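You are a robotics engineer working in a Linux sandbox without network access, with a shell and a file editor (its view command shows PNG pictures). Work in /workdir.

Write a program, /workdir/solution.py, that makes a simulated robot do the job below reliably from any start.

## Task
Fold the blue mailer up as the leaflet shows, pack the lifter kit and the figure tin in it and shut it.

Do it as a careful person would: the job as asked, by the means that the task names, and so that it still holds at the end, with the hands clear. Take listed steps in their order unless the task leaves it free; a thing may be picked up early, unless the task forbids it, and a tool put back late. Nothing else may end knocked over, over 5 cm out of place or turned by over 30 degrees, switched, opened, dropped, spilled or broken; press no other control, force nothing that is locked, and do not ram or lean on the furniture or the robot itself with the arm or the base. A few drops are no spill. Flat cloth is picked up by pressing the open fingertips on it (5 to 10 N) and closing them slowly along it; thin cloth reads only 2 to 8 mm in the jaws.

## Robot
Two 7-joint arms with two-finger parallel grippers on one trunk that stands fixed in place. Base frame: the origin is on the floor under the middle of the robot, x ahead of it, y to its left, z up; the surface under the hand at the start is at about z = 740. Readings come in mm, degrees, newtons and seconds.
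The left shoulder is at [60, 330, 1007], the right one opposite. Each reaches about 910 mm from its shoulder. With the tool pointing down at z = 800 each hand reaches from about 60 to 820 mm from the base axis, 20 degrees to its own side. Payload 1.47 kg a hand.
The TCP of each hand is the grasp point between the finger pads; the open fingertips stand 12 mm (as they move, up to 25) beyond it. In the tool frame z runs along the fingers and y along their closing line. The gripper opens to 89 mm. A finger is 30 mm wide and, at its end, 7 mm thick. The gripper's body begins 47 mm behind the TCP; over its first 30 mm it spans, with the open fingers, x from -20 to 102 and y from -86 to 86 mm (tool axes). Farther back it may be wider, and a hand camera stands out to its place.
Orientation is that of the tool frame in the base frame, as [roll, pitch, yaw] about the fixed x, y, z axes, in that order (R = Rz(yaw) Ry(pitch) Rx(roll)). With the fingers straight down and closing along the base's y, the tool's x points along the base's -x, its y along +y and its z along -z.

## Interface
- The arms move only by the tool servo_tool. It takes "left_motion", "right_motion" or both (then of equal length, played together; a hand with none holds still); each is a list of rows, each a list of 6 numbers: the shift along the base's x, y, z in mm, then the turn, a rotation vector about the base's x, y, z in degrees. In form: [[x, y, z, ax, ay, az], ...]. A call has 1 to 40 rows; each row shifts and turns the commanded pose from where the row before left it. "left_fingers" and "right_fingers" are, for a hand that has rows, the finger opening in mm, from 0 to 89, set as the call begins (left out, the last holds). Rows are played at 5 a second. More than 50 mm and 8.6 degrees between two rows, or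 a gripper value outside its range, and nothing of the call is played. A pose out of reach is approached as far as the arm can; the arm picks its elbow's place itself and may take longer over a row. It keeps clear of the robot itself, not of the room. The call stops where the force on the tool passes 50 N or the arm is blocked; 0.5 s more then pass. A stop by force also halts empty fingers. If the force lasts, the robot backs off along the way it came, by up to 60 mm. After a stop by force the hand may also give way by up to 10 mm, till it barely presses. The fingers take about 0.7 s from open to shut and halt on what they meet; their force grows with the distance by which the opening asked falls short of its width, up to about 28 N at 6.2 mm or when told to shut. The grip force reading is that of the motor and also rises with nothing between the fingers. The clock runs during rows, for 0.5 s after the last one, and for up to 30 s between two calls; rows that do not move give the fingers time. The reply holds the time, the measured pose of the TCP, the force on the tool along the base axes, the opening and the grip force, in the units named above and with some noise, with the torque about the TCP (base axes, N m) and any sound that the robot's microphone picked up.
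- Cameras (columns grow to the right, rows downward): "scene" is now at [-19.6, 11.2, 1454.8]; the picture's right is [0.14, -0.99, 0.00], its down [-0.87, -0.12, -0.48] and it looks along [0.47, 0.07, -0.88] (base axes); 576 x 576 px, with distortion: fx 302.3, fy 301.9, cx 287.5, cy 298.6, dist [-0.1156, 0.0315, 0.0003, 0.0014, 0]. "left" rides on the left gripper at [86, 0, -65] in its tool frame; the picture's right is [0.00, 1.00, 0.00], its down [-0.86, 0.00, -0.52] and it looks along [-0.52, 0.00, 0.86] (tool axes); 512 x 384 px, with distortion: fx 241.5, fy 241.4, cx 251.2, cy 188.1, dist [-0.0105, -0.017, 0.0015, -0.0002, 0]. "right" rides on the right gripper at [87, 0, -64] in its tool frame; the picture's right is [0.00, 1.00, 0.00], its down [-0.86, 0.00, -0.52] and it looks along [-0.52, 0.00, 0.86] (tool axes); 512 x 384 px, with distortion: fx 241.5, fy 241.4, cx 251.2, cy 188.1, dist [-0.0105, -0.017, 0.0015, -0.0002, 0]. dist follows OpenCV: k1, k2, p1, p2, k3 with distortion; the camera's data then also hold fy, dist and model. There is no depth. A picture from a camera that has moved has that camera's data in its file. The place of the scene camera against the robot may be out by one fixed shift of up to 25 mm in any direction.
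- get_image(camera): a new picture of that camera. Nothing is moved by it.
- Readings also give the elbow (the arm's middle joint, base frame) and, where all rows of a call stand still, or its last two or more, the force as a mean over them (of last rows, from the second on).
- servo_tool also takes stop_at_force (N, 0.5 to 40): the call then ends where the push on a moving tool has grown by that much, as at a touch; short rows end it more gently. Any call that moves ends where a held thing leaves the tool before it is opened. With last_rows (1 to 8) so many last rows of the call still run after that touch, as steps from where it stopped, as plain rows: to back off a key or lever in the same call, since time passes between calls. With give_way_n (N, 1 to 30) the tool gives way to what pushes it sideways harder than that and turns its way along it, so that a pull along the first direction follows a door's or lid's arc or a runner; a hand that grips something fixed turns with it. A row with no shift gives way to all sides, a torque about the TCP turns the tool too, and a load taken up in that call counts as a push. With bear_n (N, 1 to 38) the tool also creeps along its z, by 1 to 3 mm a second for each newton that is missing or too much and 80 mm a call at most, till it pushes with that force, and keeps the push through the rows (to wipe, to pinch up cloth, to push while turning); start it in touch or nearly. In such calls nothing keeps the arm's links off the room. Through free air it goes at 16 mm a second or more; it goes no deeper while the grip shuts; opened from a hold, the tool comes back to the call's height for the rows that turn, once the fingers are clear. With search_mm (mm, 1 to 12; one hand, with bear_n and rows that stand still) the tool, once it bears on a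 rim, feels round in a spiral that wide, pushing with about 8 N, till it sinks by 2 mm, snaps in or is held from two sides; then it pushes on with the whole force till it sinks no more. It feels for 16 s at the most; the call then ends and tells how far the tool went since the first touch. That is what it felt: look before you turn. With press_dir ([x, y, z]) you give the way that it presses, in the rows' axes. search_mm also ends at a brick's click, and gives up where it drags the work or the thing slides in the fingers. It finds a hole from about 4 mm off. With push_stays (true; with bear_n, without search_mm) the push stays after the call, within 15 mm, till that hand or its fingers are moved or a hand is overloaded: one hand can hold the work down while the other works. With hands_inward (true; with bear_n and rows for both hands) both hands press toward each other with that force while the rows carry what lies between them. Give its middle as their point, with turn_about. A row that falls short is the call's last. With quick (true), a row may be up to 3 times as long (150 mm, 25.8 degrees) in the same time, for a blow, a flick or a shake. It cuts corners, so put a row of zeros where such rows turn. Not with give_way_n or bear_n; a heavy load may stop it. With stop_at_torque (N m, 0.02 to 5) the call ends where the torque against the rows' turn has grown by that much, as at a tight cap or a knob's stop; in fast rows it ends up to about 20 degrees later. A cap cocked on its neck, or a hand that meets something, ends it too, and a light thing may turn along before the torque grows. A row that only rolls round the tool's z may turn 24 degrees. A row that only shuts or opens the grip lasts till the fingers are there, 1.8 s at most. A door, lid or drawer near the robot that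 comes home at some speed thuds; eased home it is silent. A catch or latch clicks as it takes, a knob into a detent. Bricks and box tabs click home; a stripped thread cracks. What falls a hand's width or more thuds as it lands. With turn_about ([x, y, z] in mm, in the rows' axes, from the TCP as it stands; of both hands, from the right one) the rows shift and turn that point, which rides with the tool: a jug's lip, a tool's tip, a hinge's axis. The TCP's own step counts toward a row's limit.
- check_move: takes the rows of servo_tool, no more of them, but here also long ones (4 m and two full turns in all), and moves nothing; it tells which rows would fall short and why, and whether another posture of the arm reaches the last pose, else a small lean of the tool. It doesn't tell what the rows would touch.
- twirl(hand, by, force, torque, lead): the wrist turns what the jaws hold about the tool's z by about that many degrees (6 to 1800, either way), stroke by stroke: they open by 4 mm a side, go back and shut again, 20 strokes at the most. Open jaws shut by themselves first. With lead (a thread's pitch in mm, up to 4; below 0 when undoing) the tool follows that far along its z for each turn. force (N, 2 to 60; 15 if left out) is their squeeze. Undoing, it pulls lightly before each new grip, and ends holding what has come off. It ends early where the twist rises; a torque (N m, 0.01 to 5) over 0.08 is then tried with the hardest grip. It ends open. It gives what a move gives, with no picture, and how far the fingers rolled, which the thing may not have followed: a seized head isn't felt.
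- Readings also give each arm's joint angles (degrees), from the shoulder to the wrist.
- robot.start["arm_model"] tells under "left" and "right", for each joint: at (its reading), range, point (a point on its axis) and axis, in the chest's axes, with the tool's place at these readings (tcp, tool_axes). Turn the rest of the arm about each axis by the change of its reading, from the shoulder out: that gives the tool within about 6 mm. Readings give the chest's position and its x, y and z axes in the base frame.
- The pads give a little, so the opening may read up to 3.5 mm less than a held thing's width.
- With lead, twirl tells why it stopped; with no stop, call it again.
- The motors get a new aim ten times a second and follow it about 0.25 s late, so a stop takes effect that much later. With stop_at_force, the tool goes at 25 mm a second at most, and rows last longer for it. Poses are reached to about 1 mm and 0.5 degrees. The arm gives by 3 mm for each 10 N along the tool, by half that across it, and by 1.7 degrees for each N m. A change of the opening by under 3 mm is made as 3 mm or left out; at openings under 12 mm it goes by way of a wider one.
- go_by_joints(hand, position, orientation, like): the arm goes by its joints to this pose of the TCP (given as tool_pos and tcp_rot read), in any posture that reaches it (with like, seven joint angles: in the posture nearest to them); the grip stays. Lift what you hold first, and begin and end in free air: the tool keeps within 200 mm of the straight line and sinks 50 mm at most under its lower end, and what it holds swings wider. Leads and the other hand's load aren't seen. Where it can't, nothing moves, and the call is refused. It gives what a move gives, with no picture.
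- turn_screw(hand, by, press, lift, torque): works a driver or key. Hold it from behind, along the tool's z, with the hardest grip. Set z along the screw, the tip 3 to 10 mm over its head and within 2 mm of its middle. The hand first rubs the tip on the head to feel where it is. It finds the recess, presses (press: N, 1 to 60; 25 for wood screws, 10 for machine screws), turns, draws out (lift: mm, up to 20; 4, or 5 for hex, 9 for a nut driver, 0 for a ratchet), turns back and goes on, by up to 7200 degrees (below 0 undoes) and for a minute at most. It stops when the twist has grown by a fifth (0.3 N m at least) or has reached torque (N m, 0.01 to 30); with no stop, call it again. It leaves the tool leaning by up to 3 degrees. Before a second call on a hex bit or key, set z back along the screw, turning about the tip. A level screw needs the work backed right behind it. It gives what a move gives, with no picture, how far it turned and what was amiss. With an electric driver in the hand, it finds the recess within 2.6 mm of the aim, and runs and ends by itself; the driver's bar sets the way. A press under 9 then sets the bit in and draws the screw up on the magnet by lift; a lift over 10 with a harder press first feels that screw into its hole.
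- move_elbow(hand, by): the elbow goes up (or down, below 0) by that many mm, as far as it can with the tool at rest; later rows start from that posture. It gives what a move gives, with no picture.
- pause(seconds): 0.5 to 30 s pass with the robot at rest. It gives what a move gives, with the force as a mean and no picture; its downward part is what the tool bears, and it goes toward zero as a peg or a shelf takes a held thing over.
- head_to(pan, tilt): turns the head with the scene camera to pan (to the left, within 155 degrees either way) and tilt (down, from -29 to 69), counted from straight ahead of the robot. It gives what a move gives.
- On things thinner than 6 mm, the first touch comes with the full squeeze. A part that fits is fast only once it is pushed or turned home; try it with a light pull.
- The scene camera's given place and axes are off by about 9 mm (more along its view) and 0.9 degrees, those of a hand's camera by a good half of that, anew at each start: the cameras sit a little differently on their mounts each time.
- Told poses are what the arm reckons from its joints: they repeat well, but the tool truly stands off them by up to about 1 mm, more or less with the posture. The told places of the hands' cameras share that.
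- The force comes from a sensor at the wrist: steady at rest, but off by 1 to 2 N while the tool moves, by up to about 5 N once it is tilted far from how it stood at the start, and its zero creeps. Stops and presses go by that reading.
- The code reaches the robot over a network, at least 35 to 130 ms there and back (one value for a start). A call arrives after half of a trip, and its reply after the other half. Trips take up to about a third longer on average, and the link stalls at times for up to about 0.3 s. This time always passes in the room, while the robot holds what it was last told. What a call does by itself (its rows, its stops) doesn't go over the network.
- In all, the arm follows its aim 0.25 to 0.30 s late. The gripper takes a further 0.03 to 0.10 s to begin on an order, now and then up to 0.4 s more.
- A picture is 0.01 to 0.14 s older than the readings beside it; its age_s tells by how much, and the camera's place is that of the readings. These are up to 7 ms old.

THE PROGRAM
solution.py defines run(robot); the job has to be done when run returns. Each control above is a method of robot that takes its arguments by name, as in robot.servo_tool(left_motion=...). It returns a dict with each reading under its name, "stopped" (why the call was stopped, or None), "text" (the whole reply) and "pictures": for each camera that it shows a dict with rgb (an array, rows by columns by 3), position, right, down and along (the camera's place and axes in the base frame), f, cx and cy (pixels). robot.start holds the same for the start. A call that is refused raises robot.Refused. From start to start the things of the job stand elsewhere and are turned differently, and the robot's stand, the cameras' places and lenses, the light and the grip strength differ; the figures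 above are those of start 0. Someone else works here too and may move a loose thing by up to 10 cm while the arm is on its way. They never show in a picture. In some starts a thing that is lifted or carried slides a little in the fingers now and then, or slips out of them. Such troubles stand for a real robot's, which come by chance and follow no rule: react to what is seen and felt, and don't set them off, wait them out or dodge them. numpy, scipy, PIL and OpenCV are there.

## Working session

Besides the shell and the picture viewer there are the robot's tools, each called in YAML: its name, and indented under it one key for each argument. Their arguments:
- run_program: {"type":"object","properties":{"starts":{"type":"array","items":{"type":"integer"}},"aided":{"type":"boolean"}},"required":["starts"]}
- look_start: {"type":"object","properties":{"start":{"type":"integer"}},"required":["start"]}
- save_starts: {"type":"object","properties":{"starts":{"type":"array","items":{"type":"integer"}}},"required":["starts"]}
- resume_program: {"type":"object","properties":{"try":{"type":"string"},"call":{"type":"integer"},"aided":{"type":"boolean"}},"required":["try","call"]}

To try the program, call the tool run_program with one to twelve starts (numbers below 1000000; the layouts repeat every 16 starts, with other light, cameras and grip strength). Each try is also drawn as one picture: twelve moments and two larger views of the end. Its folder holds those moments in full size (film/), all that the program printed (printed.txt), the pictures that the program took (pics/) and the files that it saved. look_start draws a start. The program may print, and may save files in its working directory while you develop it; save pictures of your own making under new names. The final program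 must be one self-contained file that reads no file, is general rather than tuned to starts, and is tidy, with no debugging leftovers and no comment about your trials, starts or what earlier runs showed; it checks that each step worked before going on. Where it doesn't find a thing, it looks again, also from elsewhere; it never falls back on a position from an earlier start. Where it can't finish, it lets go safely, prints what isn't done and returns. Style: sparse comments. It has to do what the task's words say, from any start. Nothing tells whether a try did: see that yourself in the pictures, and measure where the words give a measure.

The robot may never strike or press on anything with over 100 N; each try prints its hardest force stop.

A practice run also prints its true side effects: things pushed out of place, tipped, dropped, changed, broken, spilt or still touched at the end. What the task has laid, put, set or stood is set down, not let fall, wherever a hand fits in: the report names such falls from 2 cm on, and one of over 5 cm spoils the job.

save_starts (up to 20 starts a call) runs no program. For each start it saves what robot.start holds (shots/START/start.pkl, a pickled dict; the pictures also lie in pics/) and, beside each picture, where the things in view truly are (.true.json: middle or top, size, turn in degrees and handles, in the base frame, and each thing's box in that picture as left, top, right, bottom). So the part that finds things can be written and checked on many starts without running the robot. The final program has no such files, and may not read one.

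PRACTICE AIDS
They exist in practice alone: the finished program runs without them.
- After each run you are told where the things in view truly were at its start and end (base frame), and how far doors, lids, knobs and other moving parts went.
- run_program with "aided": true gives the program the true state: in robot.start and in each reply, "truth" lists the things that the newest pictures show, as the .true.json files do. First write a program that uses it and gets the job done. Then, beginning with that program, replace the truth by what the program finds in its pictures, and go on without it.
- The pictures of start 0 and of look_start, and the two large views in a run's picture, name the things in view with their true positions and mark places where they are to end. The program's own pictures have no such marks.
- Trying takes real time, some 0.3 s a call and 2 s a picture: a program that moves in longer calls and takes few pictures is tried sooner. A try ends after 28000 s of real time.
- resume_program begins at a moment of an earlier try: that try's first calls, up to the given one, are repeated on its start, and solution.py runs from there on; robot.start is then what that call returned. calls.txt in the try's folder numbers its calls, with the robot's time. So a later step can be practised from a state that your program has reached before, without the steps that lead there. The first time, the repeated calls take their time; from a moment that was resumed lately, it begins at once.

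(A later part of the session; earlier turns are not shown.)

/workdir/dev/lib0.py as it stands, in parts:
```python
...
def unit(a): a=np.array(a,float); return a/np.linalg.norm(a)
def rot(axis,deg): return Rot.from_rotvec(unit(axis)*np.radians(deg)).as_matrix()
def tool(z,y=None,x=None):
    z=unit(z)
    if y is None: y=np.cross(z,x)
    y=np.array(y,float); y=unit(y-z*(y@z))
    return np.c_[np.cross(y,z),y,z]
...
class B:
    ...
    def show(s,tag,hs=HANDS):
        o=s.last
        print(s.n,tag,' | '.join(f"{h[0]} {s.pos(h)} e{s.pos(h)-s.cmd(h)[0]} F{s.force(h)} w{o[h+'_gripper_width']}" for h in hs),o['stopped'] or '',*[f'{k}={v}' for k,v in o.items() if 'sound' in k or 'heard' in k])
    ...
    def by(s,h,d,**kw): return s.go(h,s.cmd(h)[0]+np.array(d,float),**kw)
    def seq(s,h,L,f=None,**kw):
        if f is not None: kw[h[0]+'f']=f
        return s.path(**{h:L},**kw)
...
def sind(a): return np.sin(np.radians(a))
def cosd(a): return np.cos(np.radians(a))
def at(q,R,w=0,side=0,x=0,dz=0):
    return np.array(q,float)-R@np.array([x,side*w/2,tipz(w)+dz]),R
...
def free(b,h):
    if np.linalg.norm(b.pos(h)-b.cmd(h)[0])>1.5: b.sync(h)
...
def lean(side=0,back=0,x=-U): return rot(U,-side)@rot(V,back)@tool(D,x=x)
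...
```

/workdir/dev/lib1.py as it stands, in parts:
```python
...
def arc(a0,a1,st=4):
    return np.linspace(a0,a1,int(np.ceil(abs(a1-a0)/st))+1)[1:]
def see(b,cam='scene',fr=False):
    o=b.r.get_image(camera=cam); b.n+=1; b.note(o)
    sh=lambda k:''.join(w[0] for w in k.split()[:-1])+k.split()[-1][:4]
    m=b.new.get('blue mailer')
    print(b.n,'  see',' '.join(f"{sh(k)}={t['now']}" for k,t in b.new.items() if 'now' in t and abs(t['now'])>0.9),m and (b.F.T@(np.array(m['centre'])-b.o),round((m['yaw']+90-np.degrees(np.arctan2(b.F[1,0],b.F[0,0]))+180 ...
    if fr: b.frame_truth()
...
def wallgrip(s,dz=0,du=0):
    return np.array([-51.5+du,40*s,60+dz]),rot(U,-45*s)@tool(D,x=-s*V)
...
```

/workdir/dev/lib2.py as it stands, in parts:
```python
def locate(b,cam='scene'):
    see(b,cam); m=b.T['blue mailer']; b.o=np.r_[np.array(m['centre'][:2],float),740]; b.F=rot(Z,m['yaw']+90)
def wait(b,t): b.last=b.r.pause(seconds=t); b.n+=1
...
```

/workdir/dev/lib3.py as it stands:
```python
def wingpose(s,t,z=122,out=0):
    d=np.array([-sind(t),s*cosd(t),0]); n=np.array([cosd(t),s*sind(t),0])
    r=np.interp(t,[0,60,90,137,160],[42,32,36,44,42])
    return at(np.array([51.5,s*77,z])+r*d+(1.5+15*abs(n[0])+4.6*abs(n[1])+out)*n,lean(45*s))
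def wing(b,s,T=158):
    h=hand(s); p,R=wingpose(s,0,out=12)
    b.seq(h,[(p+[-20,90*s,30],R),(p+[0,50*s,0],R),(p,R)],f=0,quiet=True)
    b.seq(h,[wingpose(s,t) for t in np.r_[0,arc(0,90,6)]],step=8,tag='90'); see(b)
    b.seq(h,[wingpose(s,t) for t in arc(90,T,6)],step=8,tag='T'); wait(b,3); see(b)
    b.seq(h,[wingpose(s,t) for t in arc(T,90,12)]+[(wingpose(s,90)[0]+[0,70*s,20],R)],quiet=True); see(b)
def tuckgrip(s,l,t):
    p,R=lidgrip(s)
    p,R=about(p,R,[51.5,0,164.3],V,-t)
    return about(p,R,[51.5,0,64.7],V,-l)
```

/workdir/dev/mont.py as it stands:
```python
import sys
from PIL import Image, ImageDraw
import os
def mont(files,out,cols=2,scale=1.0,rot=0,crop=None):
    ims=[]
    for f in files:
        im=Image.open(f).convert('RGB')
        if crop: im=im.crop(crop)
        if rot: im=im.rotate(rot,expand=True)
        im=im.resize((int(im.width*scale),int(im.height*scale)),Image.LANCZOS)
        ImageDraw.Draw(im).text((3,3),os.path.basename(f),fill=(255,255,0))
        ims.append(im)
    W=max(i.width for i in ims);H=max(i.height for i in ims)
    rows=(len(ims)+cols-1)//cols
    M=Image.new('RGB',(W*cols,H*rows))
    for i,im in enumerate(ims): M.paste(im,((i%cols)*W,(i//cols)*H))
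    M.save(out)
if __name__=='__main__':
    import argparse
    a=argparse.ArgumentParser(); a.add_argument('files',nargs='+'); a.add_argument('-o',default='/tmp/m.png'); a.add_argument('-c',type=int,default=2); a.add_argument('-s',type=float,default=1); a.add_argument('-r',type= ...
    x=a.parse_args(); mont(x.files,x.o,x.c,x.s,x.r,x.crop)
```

resume_program:
  try: "042_start9"
  call: 160
  aided: true

```text
start 9: the program ran to its end; ended at 336 s after 38 calls; force stops 0; side effects: swap box front is still touched; swap box flap is still touched; picture: runs/043_start9/film.png
truly, at the start (base frame, mm): blue mailer middle [391.0, 98.0, 741.0], turned -96.0 degrees; lifter kit middle [457.0, -238.0, 759.0], turned 113.0 degrees; blue mailer inside top [395.0, 98.0, 743.0], turned -96.0 degrees; figure tin middle [551.0, -204.0, 758.0], turned 106.0 degrees; swap goods board middle [504.0, -221.0, 745.0], turned 110.0 degrees; blue mailer right inner wall middle [372.0, -90.0, 741.0], turned to -0.0 degrees (shut 90.0, open 0.0); blue mailer back wall middle [473.0, 90.0, 741.0], turned to -0.0 degrees (shut 90.0, open 0.0); blue mailer left back ear middle [483.0, 197.0, 741.0], turned to 0.0 degrees (shut 90.0, open 0.0); blue mailer left outer wall middle [403.0, 218.0, 741.0], turned to -0.0 degrees (shut 90.0, open 0.0); blue mailer right wall top middle [375.0, -56.0, 741.0], turned to -0.0 degrees (shut 90.0, open 0.0); blue mailer right back ear middle [461.0, -17.0, 741.0], turned to 0.0 degrees (shut 90.0, open 0.0); blue mailer left wall top middle [406.0, 252.0, 741.0], turned to -0.0 degrees (shut 90.0, open 0.0); blue mailer right lid wing middle [544.0, -18.0, 741.0], turned to 0.0 degrees (shut 90.0, open 0.0); blue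 mailer lid middle [554.0, 82.0, 741.0], turned to -0.0 degrees (shut 90.0, open 0.0); blue mailer left lid wing middle [564.0, 181.0, 741.0], turned to 0.0 degrees (shut 90.0, open 0.0); blue mailer right outer wall middle [379.0, -21.0, 741.0], turned to -0.0 degrees (shut 90.0, open 0.0)
truly, at the end (base frame, mm): blue mailer middle [392.0, 97.0, 742.0], turned -96.0 degrees; lifter kit middle [457.0, -238.0, 759.0], turned 113.0 degrees; blue mailer inside top [396.0, 97.0, 743.0], turned -96.0 degrees; figure tin middle [551.0, -204.0, 758.0], turned 106.0 degrees; blue mailer tuck flap middle [544.0, 80.0, 842.0], turned to 84.0 degrees (shut 90.0, open 0.0); blue mailer front wall middle [341.0, 103.0, 773.0], turned to 89.7 degrees (shut 90.0, open 0.0); blue mailer left wall top middle [402.0, 182.0, 805.0], turned to 93.1 degrees (shut 90.0, open 0.0); blue mailer left inner wall middle [401.0, 178.0, 774.0], turned to 86.2 degrees (shut 90.0, open 0.0); blue mailer right lid wing middle [484.0, 9.0, 832.0], turned to 88.2 degrees (shut 90.0, open 0.0); blue mailer left outer wall middle [402.0, 185.0, 773.0], turned to 89.6 degrees (shut 90.0, open 0.0); blue mailer lid middle [495.0, 86.0, 809.0], turned to -82.5 degrees (shut 90.0, open 0.0); blue mailer back wall middle [444.0, 91.0, 773.0], turned to 88.4 degrees (shut 90.0, open 0.0); blue mailer left lid wing middle [501.0, 163.0, 832.0], turned to 89.2 degrees (shut 90.0, open 0.0); blue mailer right inner wall middle [383.0, 16.0, 774.0], turned to 88.2 degrees (shut 90.0, open 0.0); blue mailer right wall top middle [383.0, 12.0, 805.0], turned to 91.1 degrees (shut 90.0, open 0.0); blue mailer right outer wall middle [383.0, 9.0, 773.0], turned to 89.6 degrees (shut 90.0, open 0.0)
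truly, parts that move: blue mailer right inner wall turns from 90 (shut) to 0 (open) degrees: -0 at the start, -0 to 99.3 on the way, 88.2 at the end; blue mailer back wall turns from 90 (shut) to 0 (open) degrees: -0 at the start, -0 to 89.8 on the way, 88.4 at the end; blue mailer left back ear turns from 90 (shut) to 0 (open) degrees: 0 at the start, 0 to 89.4 on the way, 89.4 at the end; blue mailer left outer wall turns from 90 (shut) to 0 (open) degrees: -0 at the start, -0 to 89.6 on the way, 89.6 at the end; blue mailer right wall top turns from 90 (shut) to 0 (open) degrees: -0 at the start, -0 to 99.1 on the way, 91.1 at the end; blue mailer right back ear turns from 90 (shut) to 0 (open) degrees: 0 at the start, 0 to 90.1 on the way, 89.4 at the end; blue mailer left wall top turns from 90 (shut) to 0 (open) degrees: -0 at the start, -0 to 93.2 on the way, 93.1 at the end; blue mailer right lid wing turns from 90 (shut) to 0 (open) degrees: 0 at the start, 0 to 154.4 on the way, 88.2 at the end
139.3] e[0.5 0.1 0.1] F[-1.7  0.5  1.9] w0.0 
19   see llwing=86.3 tflap=1.9 lwtop=93.1 lid=-1.0 lowall=89.6 lbear=89.4 liwall=86.2 rlwing=88.2 bwall=89.6 fwall=89.4 rwtop=91.1 rbear=89.4 (array([-6.9, -1.7,  3. ]), np.float64(1.0), 1)
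20 T l [ 19.9  61.7 139.9] e[0.  0.2 0.7] F[-3.4 -0.2  1.7] w0.0 
22   see llwing=156.1 lwtop=93.1 liwall=86.2 lbear=89.4 lowall=89.6 rlwing=88.2 bwall=89.6 fwall=89.4 rwtop=91.1 riwall=88.2 (array([-0.9, -1.1,  2. ]), np.float64(0.0), 0)
24   see llwing=89.2 rlwing=88.2 lwtop=93.1 lowall=89.6 lbear=89.4 liwall=86.2 rwtop=91.1 bwall=89.7 rbear=89.4 riwall=88.2 (array([0., 0., 2.]), np.float64(0.0), 0)
27 pinch l [-51.2  39.   60.3] e[ 0.3 -1.   0.3] F[-2.5 -1.7  1.8] w3.3 
28   see fwall=89.5 lwtop=93.1 liwall=86.2 lowall=89.6 lbear=89.4 llwing=95.2 lid=1.4 rlwing=88.2 bwall=89.5 rfear=89.4 riwall=88.2 (array([1. , 0.1, 2. ]), np.float64(0.0), 0)
---- 28
29 -15 l [-50.8  38.9  60.6] e[ 0.7 -1.1  0.6] F[-0.7 -2.4  3.2] w2.7 | r [ 76.9 -33.7 214.5] e[-0.3  1.3  1.9] F[-1.7 -0.2  5.1] w3.3 
30   see tflap=10.5 fwall=89.5 lwtop=93.1 liwall=86.2 lowall=89.6 lbear=89.4 lid=-8.3 rlwing=88.2 bwall=87.1 llwing=89.2 rfear=89.4 riwall=88.2 (array([1. , 0.1, 2. ]), np.float64(0.0), 0)
31 -30 l [-50.8  38.9  60.8] e[ 0.7 -1.1  0.8] F[-0.6 -2.4  4.3] w2.7 | r [101.8 -33.5 206.9] e[0.5 1.5 4.2] F[-1.1  1.1  7. ] w3.3 
32   see tflap=24.1 fwall=89.4 lwtop=93.1 liwall=86.2 lowall=89.6 lbear=89.4 lid=-20.0 rlwing=88.2 bwall=85.2 rfear=89.4 llwing=89.2 riwall=88.2 (array([1. , 0.1, 2. ]), np.float64(0.0), 0)
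33 -50 l [-51.2  39.1  60.4] e[ 0.3 -0.9  0.4] F[-1.2 -1.8  2.8] w3.3 | r [129.2 -33.7 184.6] e[1.4 1.3 4.2] F[1.3 1.8 5.9] w2.7 
34   see tflap=46.8 fwall=89.4 lwtop=93.1 liwall=86.2 lowall=89.6 rlwing=88.2 lbear=89.4 lid=-44.4 bwall=87.4 rfear=89.4 riwall=88.2 rwtop=91.1 (array([1. , 0.1, 2. ]), np.float64(0.0), 0)
35 -70 l [-51.5  39.   60.5] e[ 0.  -1.   0.5] F[-3.  -0.5  2.6] w2.7 | r [147.  -34.2 153.4] e[1.9 0.8 2.9] F[1.6 1.2 3.4] w2.7 
36   see tflap=68.1 fwall=89.6 lwtop=93.1 liwall=86.2 lowall=89.6 rlwing=88.2 lid=-66.4 lbear=89.4 bwall=88.2 rfear=89.4 riwall=88.2 llwing=89.2 (array([0., 0., 2.]), np.float64(0.0), 0)
37 -85 l [-51.6  39.   60.5] e[-0.1 -1.   0.5] F[-2.4 -1.6  1.9] w2.7 | r [152.9 -34.7 126.8] e[2.1 0.3 1.7] F[1.3 1.4 2.7] w3.3 
38   see tflap=84.0 fwall=89.7 lwtop=93.1 liwall=86.2 rlwing=88.2 lowall=89.6 lid=-82.4 lbear=89.4 bwall=88.4 llwing=89.2 rfear=89.4 riwall=88.2 (array([0., 0., 2.]), np.float64(0.0), 0)
```

```bash
cd /workdir; head -22 runs/043_start9/printed.txt | cut -c1-220; tail -3 runs/043_start9/calls.txt; ls runs/043_start9/film; python3 dev/mont.py runs/043_start9/film/0[3578]* runs/043_start9/film/1[01]* -c 3 -s 0.9
```

```text
1   see lwtop=93.1 bwall=89.4 lbear=89.4 liwall=86.2 lowall=89.6 rwtop=91.1 fwall=89.3 rbear=89.4 (array([391.,  97., 742.]), np.float64(-6.0), 0)
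3 90 r [  14.8 -100.3  139.2] e[-0.7  0.  -0. ] F[ 0.3 -1.  -0.8] w0.0 
4   see rlwing=87.4 tflap=2.0 rwtop=91.1 lid=-1.0 rowall=89.6 riwall=88.2 rbear=89.4 rfear=89.4 bwall=89.5 fwall=89.4 lwtop=93.1 (array([-5.2,  1.5,  3. ]), np.float64(-1.0), 1)
5 T r [ 18.9 -61.3 139.2] e[-0.9  0.3 -0. ] F[-1.2 -0.4 -1.2] w0.0 
7   see rlwing=154.4 rwtop=91.1 riwall=88.2 rbear=89.4 rowall=89.6 rfear=89.4 bwall=89.5 fwall=89.4 lwtop=93.1 (array([1. , 0.1, 2. ]), np.float64(0.0), 0)
9   see rlwing=88.2 rwtop=91.1 rowall=89.6 rbear=89.4 riwall=88.2 rfear=89.4 lwtop=93.1 bwall=89.5 lbear=89.4 (array([1. , 0.1, 2. ]), np.float64(0.0), 0)
13   see lwtop=93.1 lowall=89.6 liwall=86.2 lbear=89.4 rlwing=88.2 rwtop=91.1 rowall=89.6 rfear=89.4 riwall=88.2 rbear=89.4 (array([1. , 0.1, 1. ]), np.float64(0.0), 0)
16 lid r [ 51.6 -34.9 216.5] e[0.1 0.1 0.5] F[-0.3  1.1  0.3] w2.7 
18 90 l [ 16.  100.4 139.3] e[0.5 0.1 0.1] F[-1.7  0.5  1.9] w0.0 
19   see llwing=86.3 tflap=1.9 lwtop=93.1 lid=-1.0 lowall=89.6 lbear=89.4 liwall=86.2 rlwing=88.2 bwall=89.6 fwall=89.4 rwtop=91.1 rbear=89.4 (array([-6.9, -1.7,  3. ]), np.float64(1.0), 1)
20 T l [ 19.9  61.7 139.9] e[0.  0.2 0.7] F[-3.4 -0.2  1.7] w0.0 
22   see llwing=156.1 lwtop=93.1 liwall=86.2 lbear=89.4 lowall=89.6 rlwing=88.2 bwall=89.6 fwall=89.4 rwtop=91.1 riwall=88.2 (array([-0.9, -1.1,  2. ]), np.float64(0.0), 0)
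24   see llwing=89.2 rlwing=88.2 lwtop=93.1 lowall=89.6 lbear=89.4 liwall=86.2 rwtop=91.1 bwall=89.7 rbear=89.4 riwall=88.2 (array([0., 0., 2.]), np.float64(0.0), 0)
27 pinch l [-51.2  39.   60.3] e[ 0.3 -1.   0.3] F[-2.5 -1.7  1.8] w3.3 
28   see fwall=89.5 lwtop=93.1 liwall=86.2 lowall=89.6 lbear=89.4 llwing=95.2 lid=1.4 rlwing=88.2 bwall=89.5 rfear=89.4 riwall=88.2 (array([1. , 0.1, 2. ]), np.float64(0.0), 0)
---- 28
29 -15 l [-50.8  38.9  60.6] e[ 0.7 -1.1  0.6] F[-0.7 -2.4  3.2] w2.7 | r [ 76.9 -33.7 214.5] e[-0.3  1.3  1.9] F[-1.7 -0.2  5.1] w3.3 
30   see tflap=10.5 fwall=89.5 lwtop=93.1 liwall=86.2 lowall=89.6 lbear=89.4 lid=-8.3 rlwing=88.2 bwall=87.1 llwing=89.2 rfear=89.4 riwall=88.2 (array([1. , 0.1, 2. ]), np.float64(0.0), 0)
31 -30 l [-50.8  38.9  60.8] e[ 0.7 -1.1  0.8] F[-0.6 -2.4  4.3] w2.7 | r [101.8 -33.5 206.9] e[0.5 1.5 4.2] F[-1.1  1.1  7. ] w3.3 
32   see tflap=24.1 fwall=89.4 lwtop=93.1 liwall=86.2 lowall=89.6 lbear=89.4 lid=-20.0 rlwing=88.2 bwall=85.2 rfear=89.4 llwing=89.2 riwall=88.2 (array([1. , 0.1, 2. ]), np.float64(0.0), 0)
33 -50 l [-51.2  39.1  60.4] e[ 0.3 -0.9  0.4] F[-1.2 -1.8  2.8] w3.3 | r [129.2 -33.7 184.6] e[1.4 1.3 4.2] F[1.3 1.8 5.9] w2.7 
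34   see tflap=46.8 fwall=89.4 lwtop=93.1 liwall=86.2 lowall=89.6 rlwing=88.2 lbear=89.4 lid=-44.4 bwall=87.4 rfear=89.4 riwall=88.2 rwtop=91.1 (array([1. , 0.1, 2. ]), np.float64(0.0), 0)
196 334.3 s get_image
197 335.9 s servo_tool
198 335.9 s get_image
00_225s.png
01_256s.png
02_272s.png
03_281s.png
04_290s.png
05_297s.png
06_317s.png
07_320s.png
08_329s.png
09_332s.png
10_334s.png
11_336s.png
```

View /tmp/m.png

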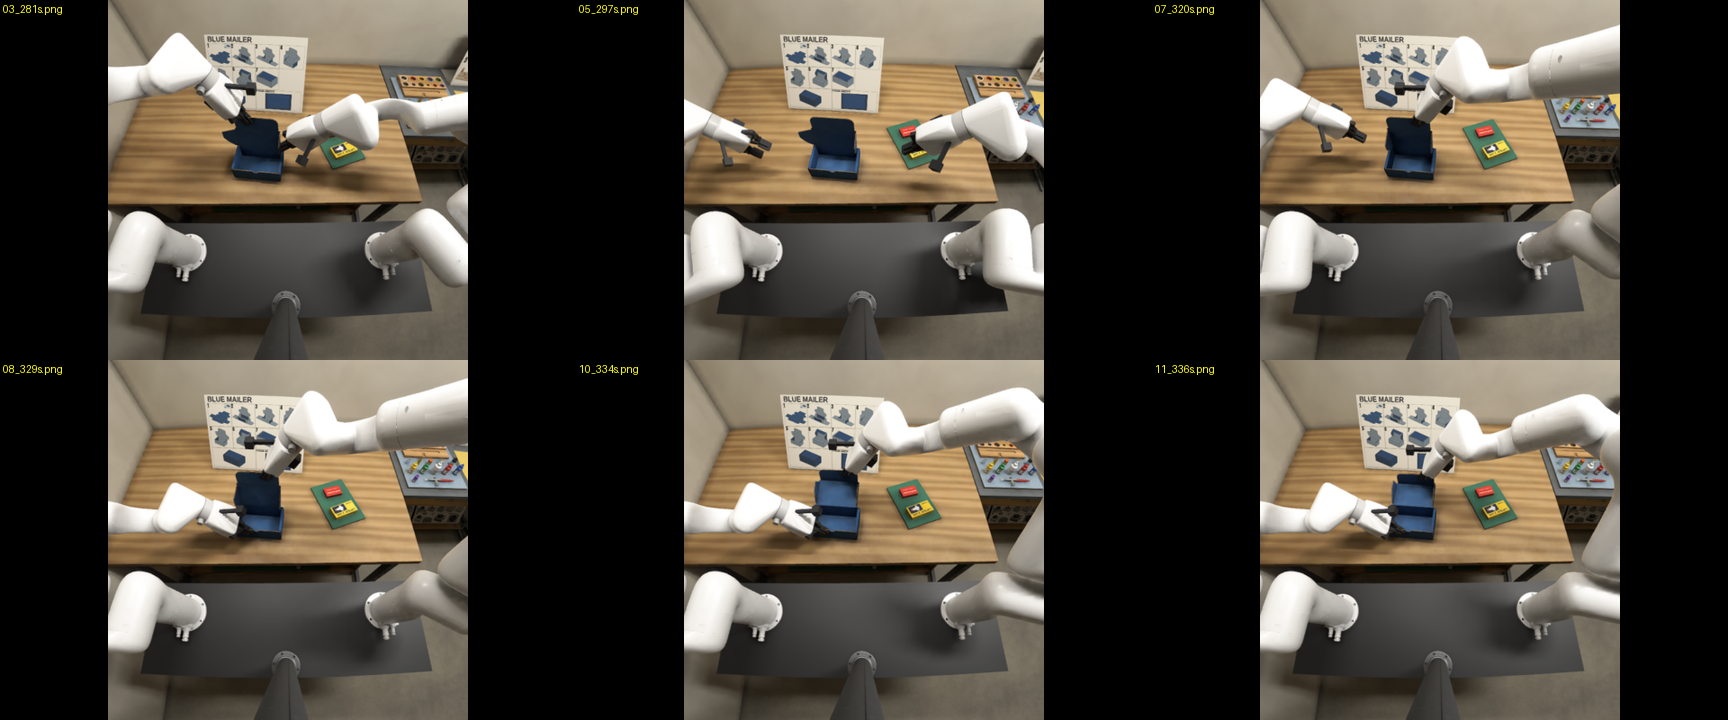

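```bash
cd /workdir; cat >> dev/lib3.py <<'E'
def pack(b,name,ztip,zb):
    see(b); t=b.T[name]; c=b.F.T@(np.array(t['centre'])-b.o); W=t['size'][1]
    az=(t['yaw']+45)%180-45-np.degrees(np.arctan2(b.F[1,0],b.F[0,0]))
    R=tool(D,x=[cosd(az),sind(az),0]); R1=tool(D,x=V); h='right'
    P=lambda q,z,R:at([q[0],q[1],z],R,W)
    b.seq(h,[P(c,170,R),P(c,50,R)],f=W+24,quiet=True)
    b.seq(h,[P(c,10+zb,R)],step=15,quiet=True)
    b.seq(h,[P(c,10+zb,R)]*5,f=W-5,tag='grip')
    b.seq(h,[P(c,150,R),P([0,0],150,R1),P([0,0],70,R1)],tag='over'); see(b,h)
    b.seq(h,[P([0,0],ztip,R1)],step=5,stop_at_force=3,tag='down'); see(b,h); print(b.T[name])
    b.seq(h,[(None,None)]*4,f=W+5,tag='open')
    b.seq(h,[P([0,0],150,R1)],step=20,quiet=True); see(b,h); print(b.T[name])
E
cat > dev/e17.py <<'E'
def run(robot):
    b=B(robot); locate(b); b.o=np.array([391.,96,740])
    b.seq('right',[tuckgrip(-1,l,t) for l,t in zip(np.linspace(-85,-103,12),np.linspace(85,135,12))],quiet=True); b.show('max'); wait(b,4); see(b)
    b.seq('right',[tuckgrip(-1,l,t) for l,t in zip(np.linspace(-103,-45,12),np.linspace(135,70,12))],quiet=True); b.show('back'); see(b)
    p,R=tuckgrip(-1,-45,70)
    b.seq('right',[(p,R)]*3+[(p-R[:,2]*70,R)],f=50,quiet=True); see(b)
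    b.seq('right',[([20,-250,200],tool(D,x=V))],quiet=True)
    p,R=wallgrip(1)
    b.seq('left',[(p,R)]*3+[(p-R[:,2]*80,R),([-30,250,170],lean(30))],f=25,quiet=True); locate(b)
    print('----',b.n)
    pack(b,'lifter kit',18,9); pack(b,'figure tin',29,6)
E
cat dev/lib0.py dev/lib1.py dev/lib2.py dev/lib3.py dev/e17.py > solution.py
```

```text
(no output)
```

resume_program:
  try: "043_start9"
  call: 198
  aided: true

```text
start 9: the program ran to its end; ended at 386 s after 33 calls; force stops 0; side effects: none; picture: runs/044_start9/film.png
truly, at the start (base frame, mm): blue mailer middle [391.0, 98.0, 741.0], turned -96.0 degrees; lifter kit middle [457.0, -238.0, 759.0], turned 113.0 degrees; blue mailer inside top [395.0, 98.0, 743.0], turned -96.0 degrees; figure tin middle [551.0, -204.0, 758.0], turned 106.0 degrees; swap goods board middle [504.0, -221.0, 745.0], turned 110.0 degrees; blue mailer right inner wall middle [372.0, -90.0, 741.0], turned to -0.0 degrees (shut 90.0, open 0.0); blue mailer back wall middle [473.0, 90.0, 741.0], turned to -0.0 degrees (shut 90.0, open 0.0); blue mailer left back ear middle [483.0, 197.0, 741.0], turned to 0.0 degrees (shut 90.0, open 0.0); blue mailer left outer wall middle [403.0, 218.0, 741.0], turned to -0.0 degrees (shut 90.0, open 0.0); blue mailer right wall top middle [375.0, -56.0, 741.0], turned to -0.0 degrees (shut 90.0, open 0.0); blue mailer right back ear middle [461.0, -17.0, 741.0], turned to 0.0 degrees (shut 90.0, open 0.0); blue mailer left wall top middle [406.0, 252.0, 741.0], turned to -0.0 degrees (shut 90.0, open 0.0); blue mailer right lid wing middle [544.0, -18.0, 741.0], turned to 0.0 degrees (shut 90.0, open 0.0); blue mailer lid middle [554.0, 82.0, 741.0],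 turned to -0.0 degrees (shut 90.0, open 0.0); blue mailer left lid wing middle [564.0, 181.0, 741.0], turned to 0.0 degrees (shut 90.0, open 0.0); blue mailer right outer wall middle [379.0, -21.0, 741.0], turned to -0.0 degrees (shut 90.0, open 0.0)
truly, at the end (base frame, mm): blue mailer middle [396.0, 114.0, 741.0], turned -88.0 degrees; lifter kit middle [395.0, 114.0, 752.0], turned 93.0 degrees; blue mailer inside top [400.0, 115.0, 743.0], turned -88.0 degrees; figure tin middle [392.0, 97.0, 770.0], turned 84.0 degrees; blue mailer right lid wing middle [472.0, 40.0, 854.0], turned to 88.2 degrees (shut 90.0, open 0.0); blue mailer lid middle [484.0, 118.0, 837.0], turned to -50.0 degrees (shut 90.0, open 0.0); blue mailer tuck flap middle [511.0, 119.0, 895.0], turned to 72.9 degrees (shut 90.0, open 0.0); blue mailer right wall top middle [399.0, 29.0, 804.0], turned to 91.1 degrees (shut 90.0, open 0.0); blue mailer left lid wing middle [466.0, 195.0, 854.0], turned to 89.1 degrees (shut 90.0, open 0.0); blue mailer front wall middle [344.0, 112.0, 773.0], turned to 90.2 degrees (shut 90.0, open 0.0); blue mailer left wall top middle [392.0, 200.0, 804.0], turned to 93.1 degrees (shut 90.0, open 0.0); blue mailer back wall middle [447.0, 116.0, 773.0], turned to 90.7 degrees (shut 90.0, open 0.0); blue mailer right inner wall middle [399.0, 33.0, 774.0], turned to 88.2 degrees (shut 90.0, open 0.0); blue mailer right outer wall middle [399.0, 26.0, 773.0], turned to 89.6 degrees (shut 90.0, open 0.0); blue mailer right front ear middle [370.0, 28.0, 771.0], turned to 89.4 degrees (shut 90.0, open 0.0); blue mailer right back ear middle [428.0, 31.0, 771.0], turned to 89.5 degrees (shut 90.0, open 0.0)
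truly, parts that move: blue mailer right inner wall turns from 90 (shut) to 0 (open) degrees: -0 at the start, -0 to 88.2 on the way, 88.2 at the end; blue mailer back wall turns from 90 (shut) to 0 (open) degrees: -0 at the start, -0 to 91.2 on the way, 90.7 at the end; blue mailer left back ear turns from 90 (shut) to 0 (open) degrees: 0 at the start, 0 to 89.5 on the way, 89.5 at the end; blue mailer left outer wall turns from 90 (shut) to 0 (open) degrees: -0 at the start, -0 to 89.6 on the way, 89.6 at the end; blue mailer right wall top turns from 90 (shut) to 0 (open) degrees: -0 at the start, -0 to 91.1 on the way, 91.1 at the end; blue mailer right back ear turns from 90 (shut) to 0 (open) degrees: 0 at the start, 0 to 89.5 on the way, 89.5 at the end; blue mailer left wall top turns from 90 (shut) to 0 (open) degrees: -0 at the start, -0 to 93.1 on the way, 93.1 at the end; blue mailer right lid wing turns from 90 (shut) to 0 (open) degrees: 0 at the start, 0 to 154.4 on the way, 88.2 at the end
(array([0., 0., 1.]), np.float64(0.0), 0)
15 grip r [  97.1 -325.6   40.1] e[-1.6  0.8 -1.3] F[-0.4 -0.2 -0.3] w51.3 
16 over r [-1.6  0.6 91.4] e[-1.6  0.6 -1. ] F[-0.5 -0.3 -0.5] w51.3 
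17   see fwall=90.2 bwall=90.8 lwtop=93.1 lid=-49.5 rwtop=91.1 liwall=86.2 riwall=88.2 lowall=89.6 rowall=89.6 llwing=89.1 rlwing=88.2 tflap=72.9 (array([0., 0., 1.]), np.float64(0.0), 0)
18 down r [-1.4  1.2 40.2] e[-1.4  1.2 -0.2] F[-0.4 -0.  -0.3] w51.3 
19   see fwall=90.2 bwall=90.8 liwall=86.2 riwall=88.2 lwtop=93.1 lowall=89.6 rwtop=91.1 rowall=89.6 rbear=89.5 lid=-49.5 llwing=89.1 rlwing=88.2 (array([0., 0., 1.]), np.float64(0.0), 0)
{'name': 'lifter kit', 'centre': [392.0, 97.0, 760.0], 'size': [100.0, 52.0, 19.0], 'yaw': 84.0, 'tilt': 0, 'foot_top_z': [750.0, 769.0]}
20 open r [-1.6  1.  40. ] e[-1.6  1.  -0.4] F[-0.4 -0.1  0.2] w57.3 
22   see tflap=72.9 lid=-49.6 llwing=89.1 rlwing=88.2 rwtop=91.1 lwtop=93.1 bwall=90.8 fwall=90.2 riwall=88.2 liwall=86.2 rowall=89.6 lowall=89.6 (array([0., 0., 1.]), np.float64(0.0), 0)
{'name': 'lifter kit', 'centre': [392.0, 97.0, 752.0], 'size': [100.0, 52.0, 19.0], 'yaw': 84.0, 'tilt': 0, 'foot_top_z': [743.0, 762.0]}
23   see lid=-49.6 tflap=72.9 llwing=89.1 rlwing=88.2 rwtop=91.1 lwtop=93.1 fwall=90.2 bwall=90.8 riwall=88.2 liwall=86.2 lowall=89.6 rowall=89.6 (array([0., 0., 1.]), np.float64(0.0), 0)
26 grip r [ 187.  -281.9   38.9] e[-1.6  0.9 -0.6] F[-0.4  0.1 -0.1] w44.1 
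27 over r [-1.5  1.  93.2] e[-1.5  1.  -0.3] F[-0.5 -0.2 -0.4] w44.1 
28   see rwtop=91.1 fwall=90.2 bwall=90.8 riwall=88.2 rowall=89.6 lid=-50.0 rlwing=88.3 lwtop=93.1 liwall=86.2 lowall=89.6 llwing=89.1 tflap=72.9 (array([ 1.2, 17.2,  1. ]), np.float64(8.0), 0)
29 down r [-1.   0.9 53.1] e[-1.   0.9  0. ] F[-0.4  0.3  0.5] w44.1 STOP
30   see fwall=90.2 bwall=90.7 riwall=88.2 rwtop=91.1 rowall=89.6 rfear=89.4 liwall=86.2 lwtop=93.1 lid=-50.0 lowall=89.6 rlwing=88.2 llwing=89.1 (array([ 1.2, 17.2,  1. ]), np.float64(8.0), 0)
{'name': 'figure tin', 'centre': [392.0, 97.0, 770.0], 'size': [70.0, 44.0, 17.0], 'yaw': 84.0, 'tilt': 0, 'foot_top_z': [762.0, 779.0]}
31 open r [-1.3  0.7 52.9] e[-1.3  0.7 -0.2] F[-0.2 -0.1 -0.2] w49.2 
33   see rlwing=88.2 lid=-50.0 tflap=72.9 rwtop=91.1 llwing=89.1 fwall=90.2 lwtop=93.1 bwall=90.7 riwall=88.2 rowall=89.6 rfear=89.4 rbear=89.5 (array([ 1.2, 17.2,  1. ]), np.float64(8.0), 0)
{'name': 'figure tin', 'centre': [392.0, 97.0, 770.0], 'size': [70.0, 44.0, 17.0], 'yaw': 84.0, 'tilt': 0, 'foot_top_z': [762.0, 779.0]}
```

```bash
cd /workdir; head -12 runs/044_start9/printed.txt | cut -c1-220; sed -n '215,232p' runs/044_start9/calls.txt; ls runs/044_start9/film runs/044_start9/pics | grep -v json; python3 dev/mont.py runs/044_start9/film/0[789]* runs/044_start9/film/1[01]* $(ls runs/044_start9/pics/*right.png | tail -1) -c 3 -s 0.9
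```

```text
1   see tflap=84.0 fwall=89.7 lwtop=93.1 liwall=86.2 rlwing=88.2 lowall=89.6 lid=-82.5 lbear=89.4 bwall=88.4 llwing=89.2 riwall=88.2 rwtop=91.1 (array([392.,  97., 742.]), np.float64(-6.0), 0)
2 max l [-50.9  39.9  60.4] e[-0.4 -0.1 -0.1] F[-4.5 -1.1  1.8] w3.3 | r [121.4 -34.   86.3] e[0.3 1.  0.2] F[2.4 1.3 0.7] w3.3 
4   see tflap=135.7 rlwing=88.2 fwall=90.4 lid=-103.5 lwtop=93.1 liwall=86.2 lowall=89.6 bwall=90.0 lbear=89.4 llwing=89.1 rwtop=91.1 riwall=88.2 (array([-0.1,  1. ,  2. ]), np.float64(0.0), 0)
5 back l [-51.   39.7  60.1] e[-0.5 -0.4 -0.4] F[-4.9 -1.5  1.7] w3.3 | r [ 98.8 -34.  181.3] e[-1.3  1.  -0.7] F[2.7 1.3 0.9] w3.3 
6   see tflap=71.2 fwall=90.4 lwtop=93.1 liwall=86.2 lowall=89.6 rlwing=88.2 lid=-46.9 lbear=89.5 bwall=91.2 llwing=89.1 riwall=88.2 rwtop=91.1 (array([-0.1,  1. ,  2. ]), np.float64(0.0), 0)
8   see fwall=90.2 lwtop=93.1 liwall=86.2 lowall=89.6 lbear=89.5 bwall=91.0 tflap=72.9 rlwing=88.2 riwall=88.2 rwtop=91.1 rowall=89.6 llwing=89.1 (array([0.9, 1.1, 2. ]), np.float64(0.0), 0)
11   see lwtop=93.1 rlwing=88.2 llwing=89.1 rwtop=91.1 lowall=89.6 liwall=86.2 lbear=89.5 rowall=89.6 riwall=88.2 tflap=72.9 lid=-49.5 (array([1.9, 1.2, 1. ]), np.float64(0.0), 0)
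---- 11
12   see lwtop=93.1 rlwing=88.2 llwing=89.1 rwtop=91.1 lowall=89.6 liwall=86.2 lbear=89.5 rowall=89.6 riwall=88.2 tflap=72.9 lid=-49.5 (array([0., 0., 1.]), np.float64(0.0), 0)
15 grip r [  97.1 -325.6   40.1] e[-1.6  0.8 -1.3] F[-0.4 -0.2 -0.3] w51.3 
16 over r [-1.6  0.6 91.4] e[-1.6  0.6 -1. ] F[-0.5 -0.3 -0.5] w51.3 
17   see fwall=90.2 bwall=90.8 lwtop=93.1 lid=-49.5 rwtop=91.1 liwall=86.2 riwall=88.2 lowall=89.6 rowall=89.6 llwing=89.1 rlwing=88.2 tflap=72.9 (array([0., 0., 1.]), np.float64(0.0), 0)
215 363.3 s get_image
216 366.1 s servo_tool
217 366.1 s get_image
218 367.7 s servo_tool
219 369.8 s servo_tool
220 369.9 s get_image
221 369.9 s get_image
222 373.0 s servo_tool
223 374.2 s servo_tool
224 376.4 s servo_tool
225 379.9 s servo_tool
226 380.0 s get_image
227 382.6 s servo_tool
228 382.7 s get_image
229 384.3 s servo_tool
230 386.2 s servo_tool
231 386.3 s get_image
runs/044_start9/film:
00_274s.png
01_290s.png
02_306s.png
03_326s.png
04_336s.png
05_336s.png
06_347s.png
07_349s.png
08_354s.png
09_354s.png
10_370s.png
11_386s.png

runs/044_start9/pics:
236_scene.png
237_scene.png
240_scene.png
242_scene.png
244_scene.png
247_scene.png
248_scene.png
253_right.png
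255_right.png
258_right.png
259_scene.png
264_right.png
266_right.png
269_right.png
```

View /tmp/m.png

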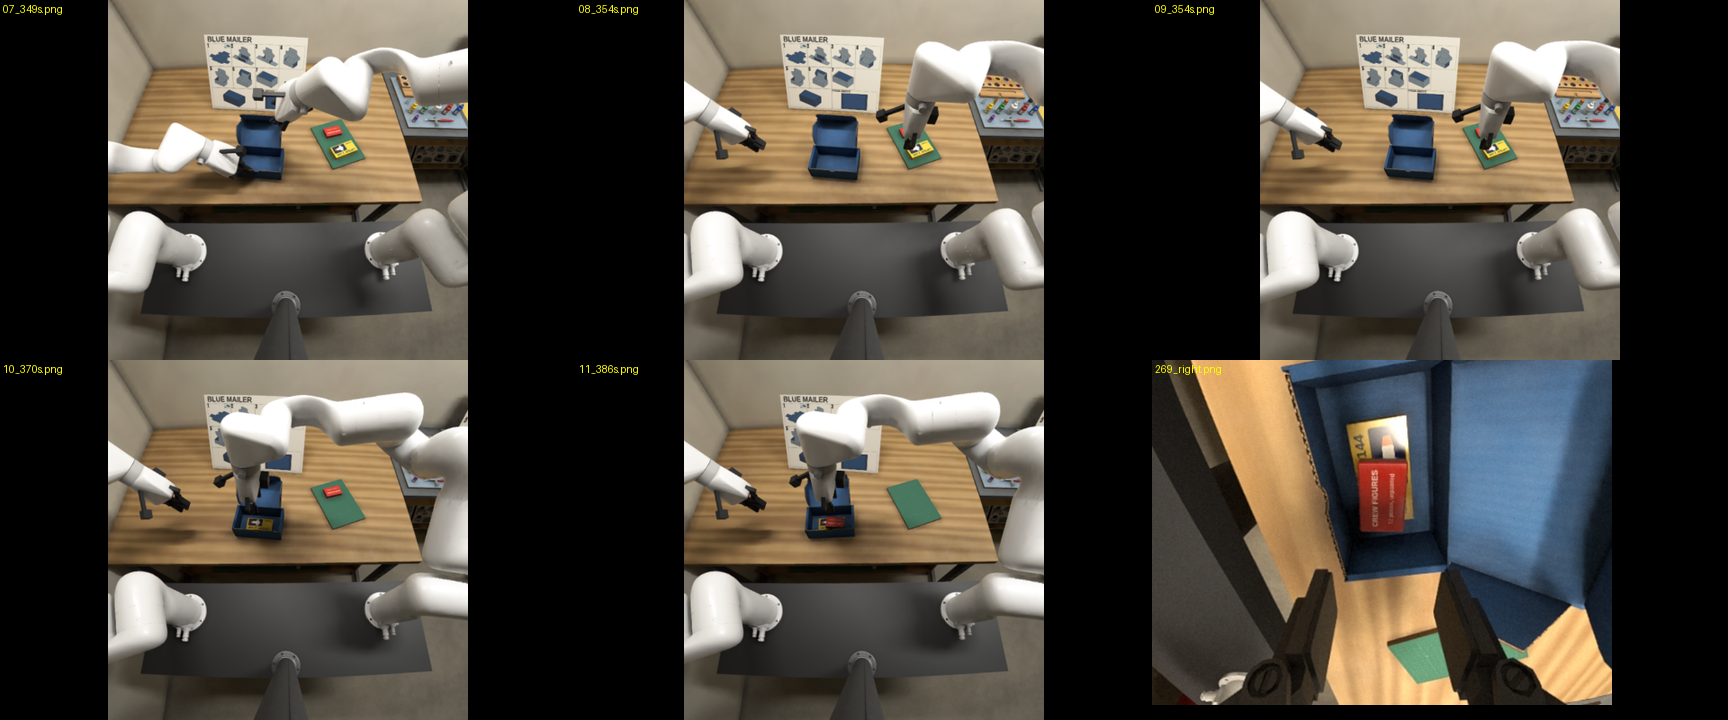

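```bash
cd /workdir; cat >> dev/lib3.py <<'E'
def lidpts(l,t):
    dl=np.array([-sind(l),0,cosd(l)]); nl=np.array([cosd(l),0,sind(l)])
    dt=np.array([-sind(l+t),0,cosd(l+t)]); nt=np.array([cosd(l+t),0,sind(l+t)])
    return np.array([51.5,0,64.7])+99.6*dl,dl,nl,dt,nt
def shuttool(P1,tilt,w,v=-55,ln=45):
    R=rot(V,tilt)@rot(U,ln)@tool(D,x=V)
    return at(P1+[0,v,0],R,w,np.sign(R[0,1]),x=-15)
def pushlid(l,r1,w,tilt=0,out=0):
    H,dl,nl,_,_=lidpts(l,0)
    if l<0: return shuttool(H+[2+out,0,-r1],tilt,w)
    return shuttool(H-r1*dl+(1.5+out)*nl,tilt,w)
def wedge(l,t,w,r2=30):
    H,dl,nl,dt,nt=lidpts(l,t); P2=H+r2*dt+1.5*nt
    e=H+1.5*nl-P2; k=e@dl; r1=k+np.sqrt(k*k-e@e+w*w); P1=H+1.5*nl-r1*dl; y=P1-P2
    return shuttool(P1,-np.degrees(np.arctan2(y[2],y[0])),w),r1,-np.degrees(np.arctan2(y[2],y[0]))
def shut(b):
    Rh=lean(30); p,_=at([0,89.7,66.2],Rh)
    b.seq('left',[(p+[0,60,80],Rh),(p+[0,0,10],Rh)],f=0,quiet=True); free(b,'left')
    b.by('left',[0,0,-14],stop_at_force=2,step=2,quiet=True)
    b.by('left',[0,0,0],bear_n=18,push_stays=True,press_dir=(b.F@unit([0,-0.15,-1])).tolist(),tag='hold'); see(b)
    p,R=pushlid(-52,20,78,out=8)
    b.seq('right',[(p-R[:,2]*110,R),(p,R)],f=78,quiet=True); see(b)
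    b.seq('right',[pushlid(l,np.interp(l,[0,45],[20,15]),78) for l in arc(-52,0,4)],tag='0'); see(b)
    b.seq('right',[pushlid(l,np.interp(l,[0,45],[20,15]),78) for l in arc(0,45,3)],tag='45'); see(b)
    w=55
    b.seq('right',[pushlid(45,np.interp(k,[0,4],[15,12]),np.interp(k,[0,2],[78,w]),5) for k in range(1,5)],f=w,tag='w'); see(b)
    print([np.round(wedge(l,t,w)[1:]) for l,t in ((45,70),(48,115),(64,113))])
    b.seq('right',[wedge(l,t,w)[0] for l,t in zip(np.linspace(45,48,12),np.linspace(60,115,12))],step=6,tag='115'); see(b)
    b.seq('right',[wedge(l,114,w)[0] for l in arc(48,66,2)],tag='in'); see(b)
    _,r1,tl=wedge(66,114,w)
    b.seq('right',[pushlid(66+4*k,r1+(20-r1)*k,w,tl*(1-k)) for k in np.linspace(0,1,8)],tag='slide'); see(b)
    print('----',b.n)
    b.seq('right',[pushlid(l,20,w) for l in arc(70,90,2)],tag='90'); see(b)
    b.by('right',[0,0,-4],step=1,tag='press'); wait(b,3); see(b)
    b.by('right',[0,0,25],step=3,tag='up'); see(b)
E
cat > dev/e18.py <<'E'
def run(robot):
    b=B(robot); locate(b)
    b.seq('right',[([-20,-50,230],None),([-20,-250,230],None)],quiet=True); locate(b)
    shut(b)
E
cat dev/lib0.py dev/lib1.py dev/lib2.py dev/lib3.py dev/e18.py > solution.py
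```

```text
(no output)
```

resume_program:
  try: "044_start9"
  call: 231
  aided: true

```text
start 9: the program ran to its end; ended at 424 s after 28 calls; force stops 0; side effects: swap box lid is still touched; swap box flap is still touched; picture: runs/045_start9/film.png
truly, at the start (base frame, mm): blue mailer middle [391.0, 98.0, 741.0], turned -96.0 degrees; lifter kit middle [457.0, -238.0, 759.0], turned 113.0 degrees; blue mailer inside top [395.0, 98.0, 743.0], turned -96.0 degrees; figure tin middle [551.0, -204.0, 758.0], turned 106.0 degrees; swap goods board middle [504.0, -221.0, 745.0], turned 110.0 degrees; blue mailer right inner wall middle [372.0, -90.0, 741.0], turned to -0.0 degrees (shut 90.0, open 0.0); blue mailer back wall middle [473.0, 90.0, 741.0], turned to -0.0 degrees (shut 90.0, open 0.0); blue mailer left back ear middle [483.0, 197.0, 741.0], turned to 0.0 degrees (shut 90.0, open 0.0); blue mailer left outer wall middle [403.0, 218.0, 741.0], turned to -0.0 degrees (shut 90.0, open 0.0); blue mailer right wall top middle [375.0, -56.0, 741.0], turned to -0.0 degrees (shut 90.0, open 0.0); blue mailer right back ear middle [461.0, -17.0, 741.0], turned to 0.0 degrees (shut 90.0, open 0.0); blue mailer left wall top middle [406.0, 252.0, 741.0], turned to -0.0 degrees (shut 90.0, open 0.0); blue mailer right lid wing middle [544.0, -18.0, 741.0], turned to 0.0 degrees (shut 90.0, open 0.0); blue mailer lid middle [554.0, 82.0, 741.0], turned to -0.0 degrees (shut 90.0, open 0.0); blue mailer left lid wing middle [564.0, 181.0, 741.0], turned to 0.0 degrees (shut 90.0, open 0.0); blue mailer right outer wall middle [379.0, -21.0, 741.0], turned to -0.0 degrees (shut 90.0, open 0.0)
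truly, at the end (base frame, mm): blue mailer middle [369.0, 103.0, 741.0], turned -96.0 degrees; blue mailer inside top [373.0, 103.0, 743.0], turned -96.0 degrees; blue mailer left wall top middle [378.0, 188.0, 804.0], turned to 92.8 degrees (shut 90.0, open 0.0); blue mailer left lid wing middle [373.0, 181.0, 812.0], turned to 89.0 degrees (shut 90.0, open 0.0); blue mailer left outer wall middle [378.0, 191.0, 773.0], turned to 89.6 degrees (shut 90.0, open 0.0); blue mailer left inner wall middle [377.0, 184.0, 774.0], turned to 86.5 degrees (shut 90.0, open 0.0); blue mailer right lid wing middle [356.0, 27.0, 812.0], turned to 88.3 degrees (shut 90.0, open 0.0); blue mailer left front ear middle [349.0, 191.0, 772.0], turned to 89.4 degrees (shut 90.0, open 0.0); blue mailer tuck flap middle [325.0, 108.0, 832.0], turned to 100.6 degrees (shut 90.0, open 0.0); blue mailer lid middle [377.0, 102.0, 831.0], turned to 56.3 degrees (shut 90.0, open 0.0); blue mailer right wall top middle [360.0, 19.0, 804.0], turned to 91.1 degrees (shut 90.0, open 0.0); blue mailer right inner wall middle [360.0, 22.0, 774.0], turned to 88.3 degrees (shut 90.0, open 0.0); blue mailer right front ear middle [331.0, 22.0, 772.0], turned to 89.4 degrees (shut 90.0, open 0.0); blue mailer right outer wall middle [359.0, 15.0, 773.0], turned to 89.6 degrees (shut 90.0, open 0.0); blue mailer front wall middle [317.0, 109.0, 773.0], turned to 89.3 degrees (shut 90.0, open 0.0); blue mailer back wall middle [419.0, 98.0, 773.0], turned to 91.2 degrees (shut 90.0, open 0.0)
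truly, parts that move: blue mailer right inner wall turns from 90 (shut) to 0 (open) degrees: -0 at the start, -0 to 88.3 on the way, 88.3 at the end; blue mailer back wall turns from 90 (shut) to 0 (open) degrees: -0 at the start, -0 to 91.2 on the way, 91.2 at the end; blue mailer left back ear turns from 90 (shut) to 0 (open) degrees: 0 at the start, 0 to 0 on the way, 0 at the end; blue mailer left outer wall turns from 90 (shut) to 0 (open) degrees: -0 at the start, -0 to 90.4 on the way, 89.6 at the end; blue mailer right wall top turns from 90 (shut) to 0 (open) degrees: -0 at the start, -0 to 91.1 on the way, 91.1 at the end; blue mailer right back ear turns from 90 (shut) to 0 (open) degrees: 0 at the start, 0 to 89.5 on the way, 89.5 at the end; blue mailer left wall top turns from 90 (shut) to 0 (open) degrees: -0 at the start, -0 to 93.1 on the way, 92.8 at the end; blue mailer right lid wing turns from 90 (shut) to 0 (open) degrees: 0 at the start, 0 to 92.2 on the way, 88.3 at the end
top=91.1 bwall=91.2 fwall=90.2 riwall=88.3 (array([-3.2, -6.9,  1. ]), np.float64(-2.0), 0)
12 45 r [-45.5 -55.5 148.3] e[0.8 0.3 0.7] F[ 1.1 -0.5 -0.2] w79.2 
13   see lwtop=92.9 llwing=89.0 lowall=90.4 liwall=86.5 tflap=78.6 lfear=90.0 rlwing=88.2 lid=38.7 rwtop=91.1 rfear=89.5 bwall=91.2 riwall=88.3 (array([-3.2, -6.9,  1. ]), np.float64(-2.0), 0)
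14 w r [-33.8 -59.4 156.2] e[0.7 0.5 0.1] F[ 1.  -0.  -0.2] w55.5 
15   see lwtop=92.9 llwing=89.0 lowall=90.4 liwall=86.5 lfear=90.0 tflap=78.6 rlwing=88.2 lid=39.3 rwtop=91.1 bwall=91.2 fwall=90.2 rfear=89.4 (array([-3.2, -6.9,  1. ]), np.float64(-2.0), 0)
[array([35., 13.]), array([58., 10.]), array([57., -7.])]
16 115 r [ -1.3 -59.  125.1] e[-0.1  0.9  1. ] F[-1.7 -0.   1.8] w55.5 
17   see lwtop=92.9 llwing=89.0 lowall=90.4 rlwing=88.2 liwall=86.5 lfear=90.0 lid=40.1 tflap=121.0 rwtop=91.1 riwall=88.3 rowall=89.6 rbear=89.5 (array([-3.2, -6.9,  1. ]), np.float64(-2.0), 0)
18 in r [-14.3 -60.5 106.7] e[ 3.3 -0.7  1.6] F[ 2.9 -0.4  3.7] w54.3 
19   see lwtop=92.9 llwing=89.0 rlwing=88.2 lowall=90.4 liwall=86.5 rwtop=91.1 lfear=90.0 lid=53.1 tflap=126.5 riwall=88.3 rowall=89.6 rfear=89.5 (array([-4.2, -6.9,  1. ]), np.float64(-2.0), 0)
20 slide r [-50.5 -59.2 120. ] e[-0.2  0.7  0.6] F[0.3 0.2 1.2] w53.7 
21   see lwtop=92.8 llwing=89.0 lowall=89.6 liwall=86.5 rlwing=88.3 lfear=89.5 tflap=104.4 lid=53.3 rwtop=91.1 riwall=88.3 rfear=89.5 rowall=89.6 (array([-27.3,  -9.1,   1. ]), np.float64(-8.0), 0)
---- 21
22 90 r [-52.3 -58.2 115. ] e[ 3.3  1.7 22.7] F[ 1.4 -2.4 38.4] w58.8 
23   see lwtop=92.8 llwing=89.0 lowall=89.6 liwall=86.5 rlwing=88.3 lfear=89.4 tflap=101.2 lid=56.4 rwtop=91.1 riwall=88.3 rfear=89.4 rowall=89.6 (array([-27.3,  -9.1,   1. ]), np.float64(-8.0), 0)
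24 press r [-52.2 -58.1 114.6] e[ 3.4  1.8 26.3] F[ 1.4 -3.1 44.9] w60.0 
26   see lwtop=92.8 llwing=89.0 lowall=89.6 liwall=86.5 rlwing=88.3 lfear=89.4 tflap=101.0 lid=56.4 rwtop=91.1 riwall=88.3 rfear=89.4 rowall=89.6 (array([-27.3,  -9.1,   1. ]), np.float64(-8.0), 0)
   TEXT ['stopped in row 9 (right hand): the held thing left the tool; the commanded pose is now the measured one']
27 up r [-53.2 -59.3 117.4] e[0. 0. 0.] F[0.3 0.5 1. ] w55.2 stopped in row 9 (right hand): the held thing left the tool; the commanded pose is now the measured one
28   see lwtop=92.8 llwing=89.0 lowall=89.6 liwall=86.5 rlwing=88.3 lfear=89.4 tflap=100.6 lid=56.3 rwtop=91.1 riwall=88.3 rfear=89.4 rowall=89.6 (array([-27.4, -10.1,   1. ]), np.float64(-8.0), 0)
```

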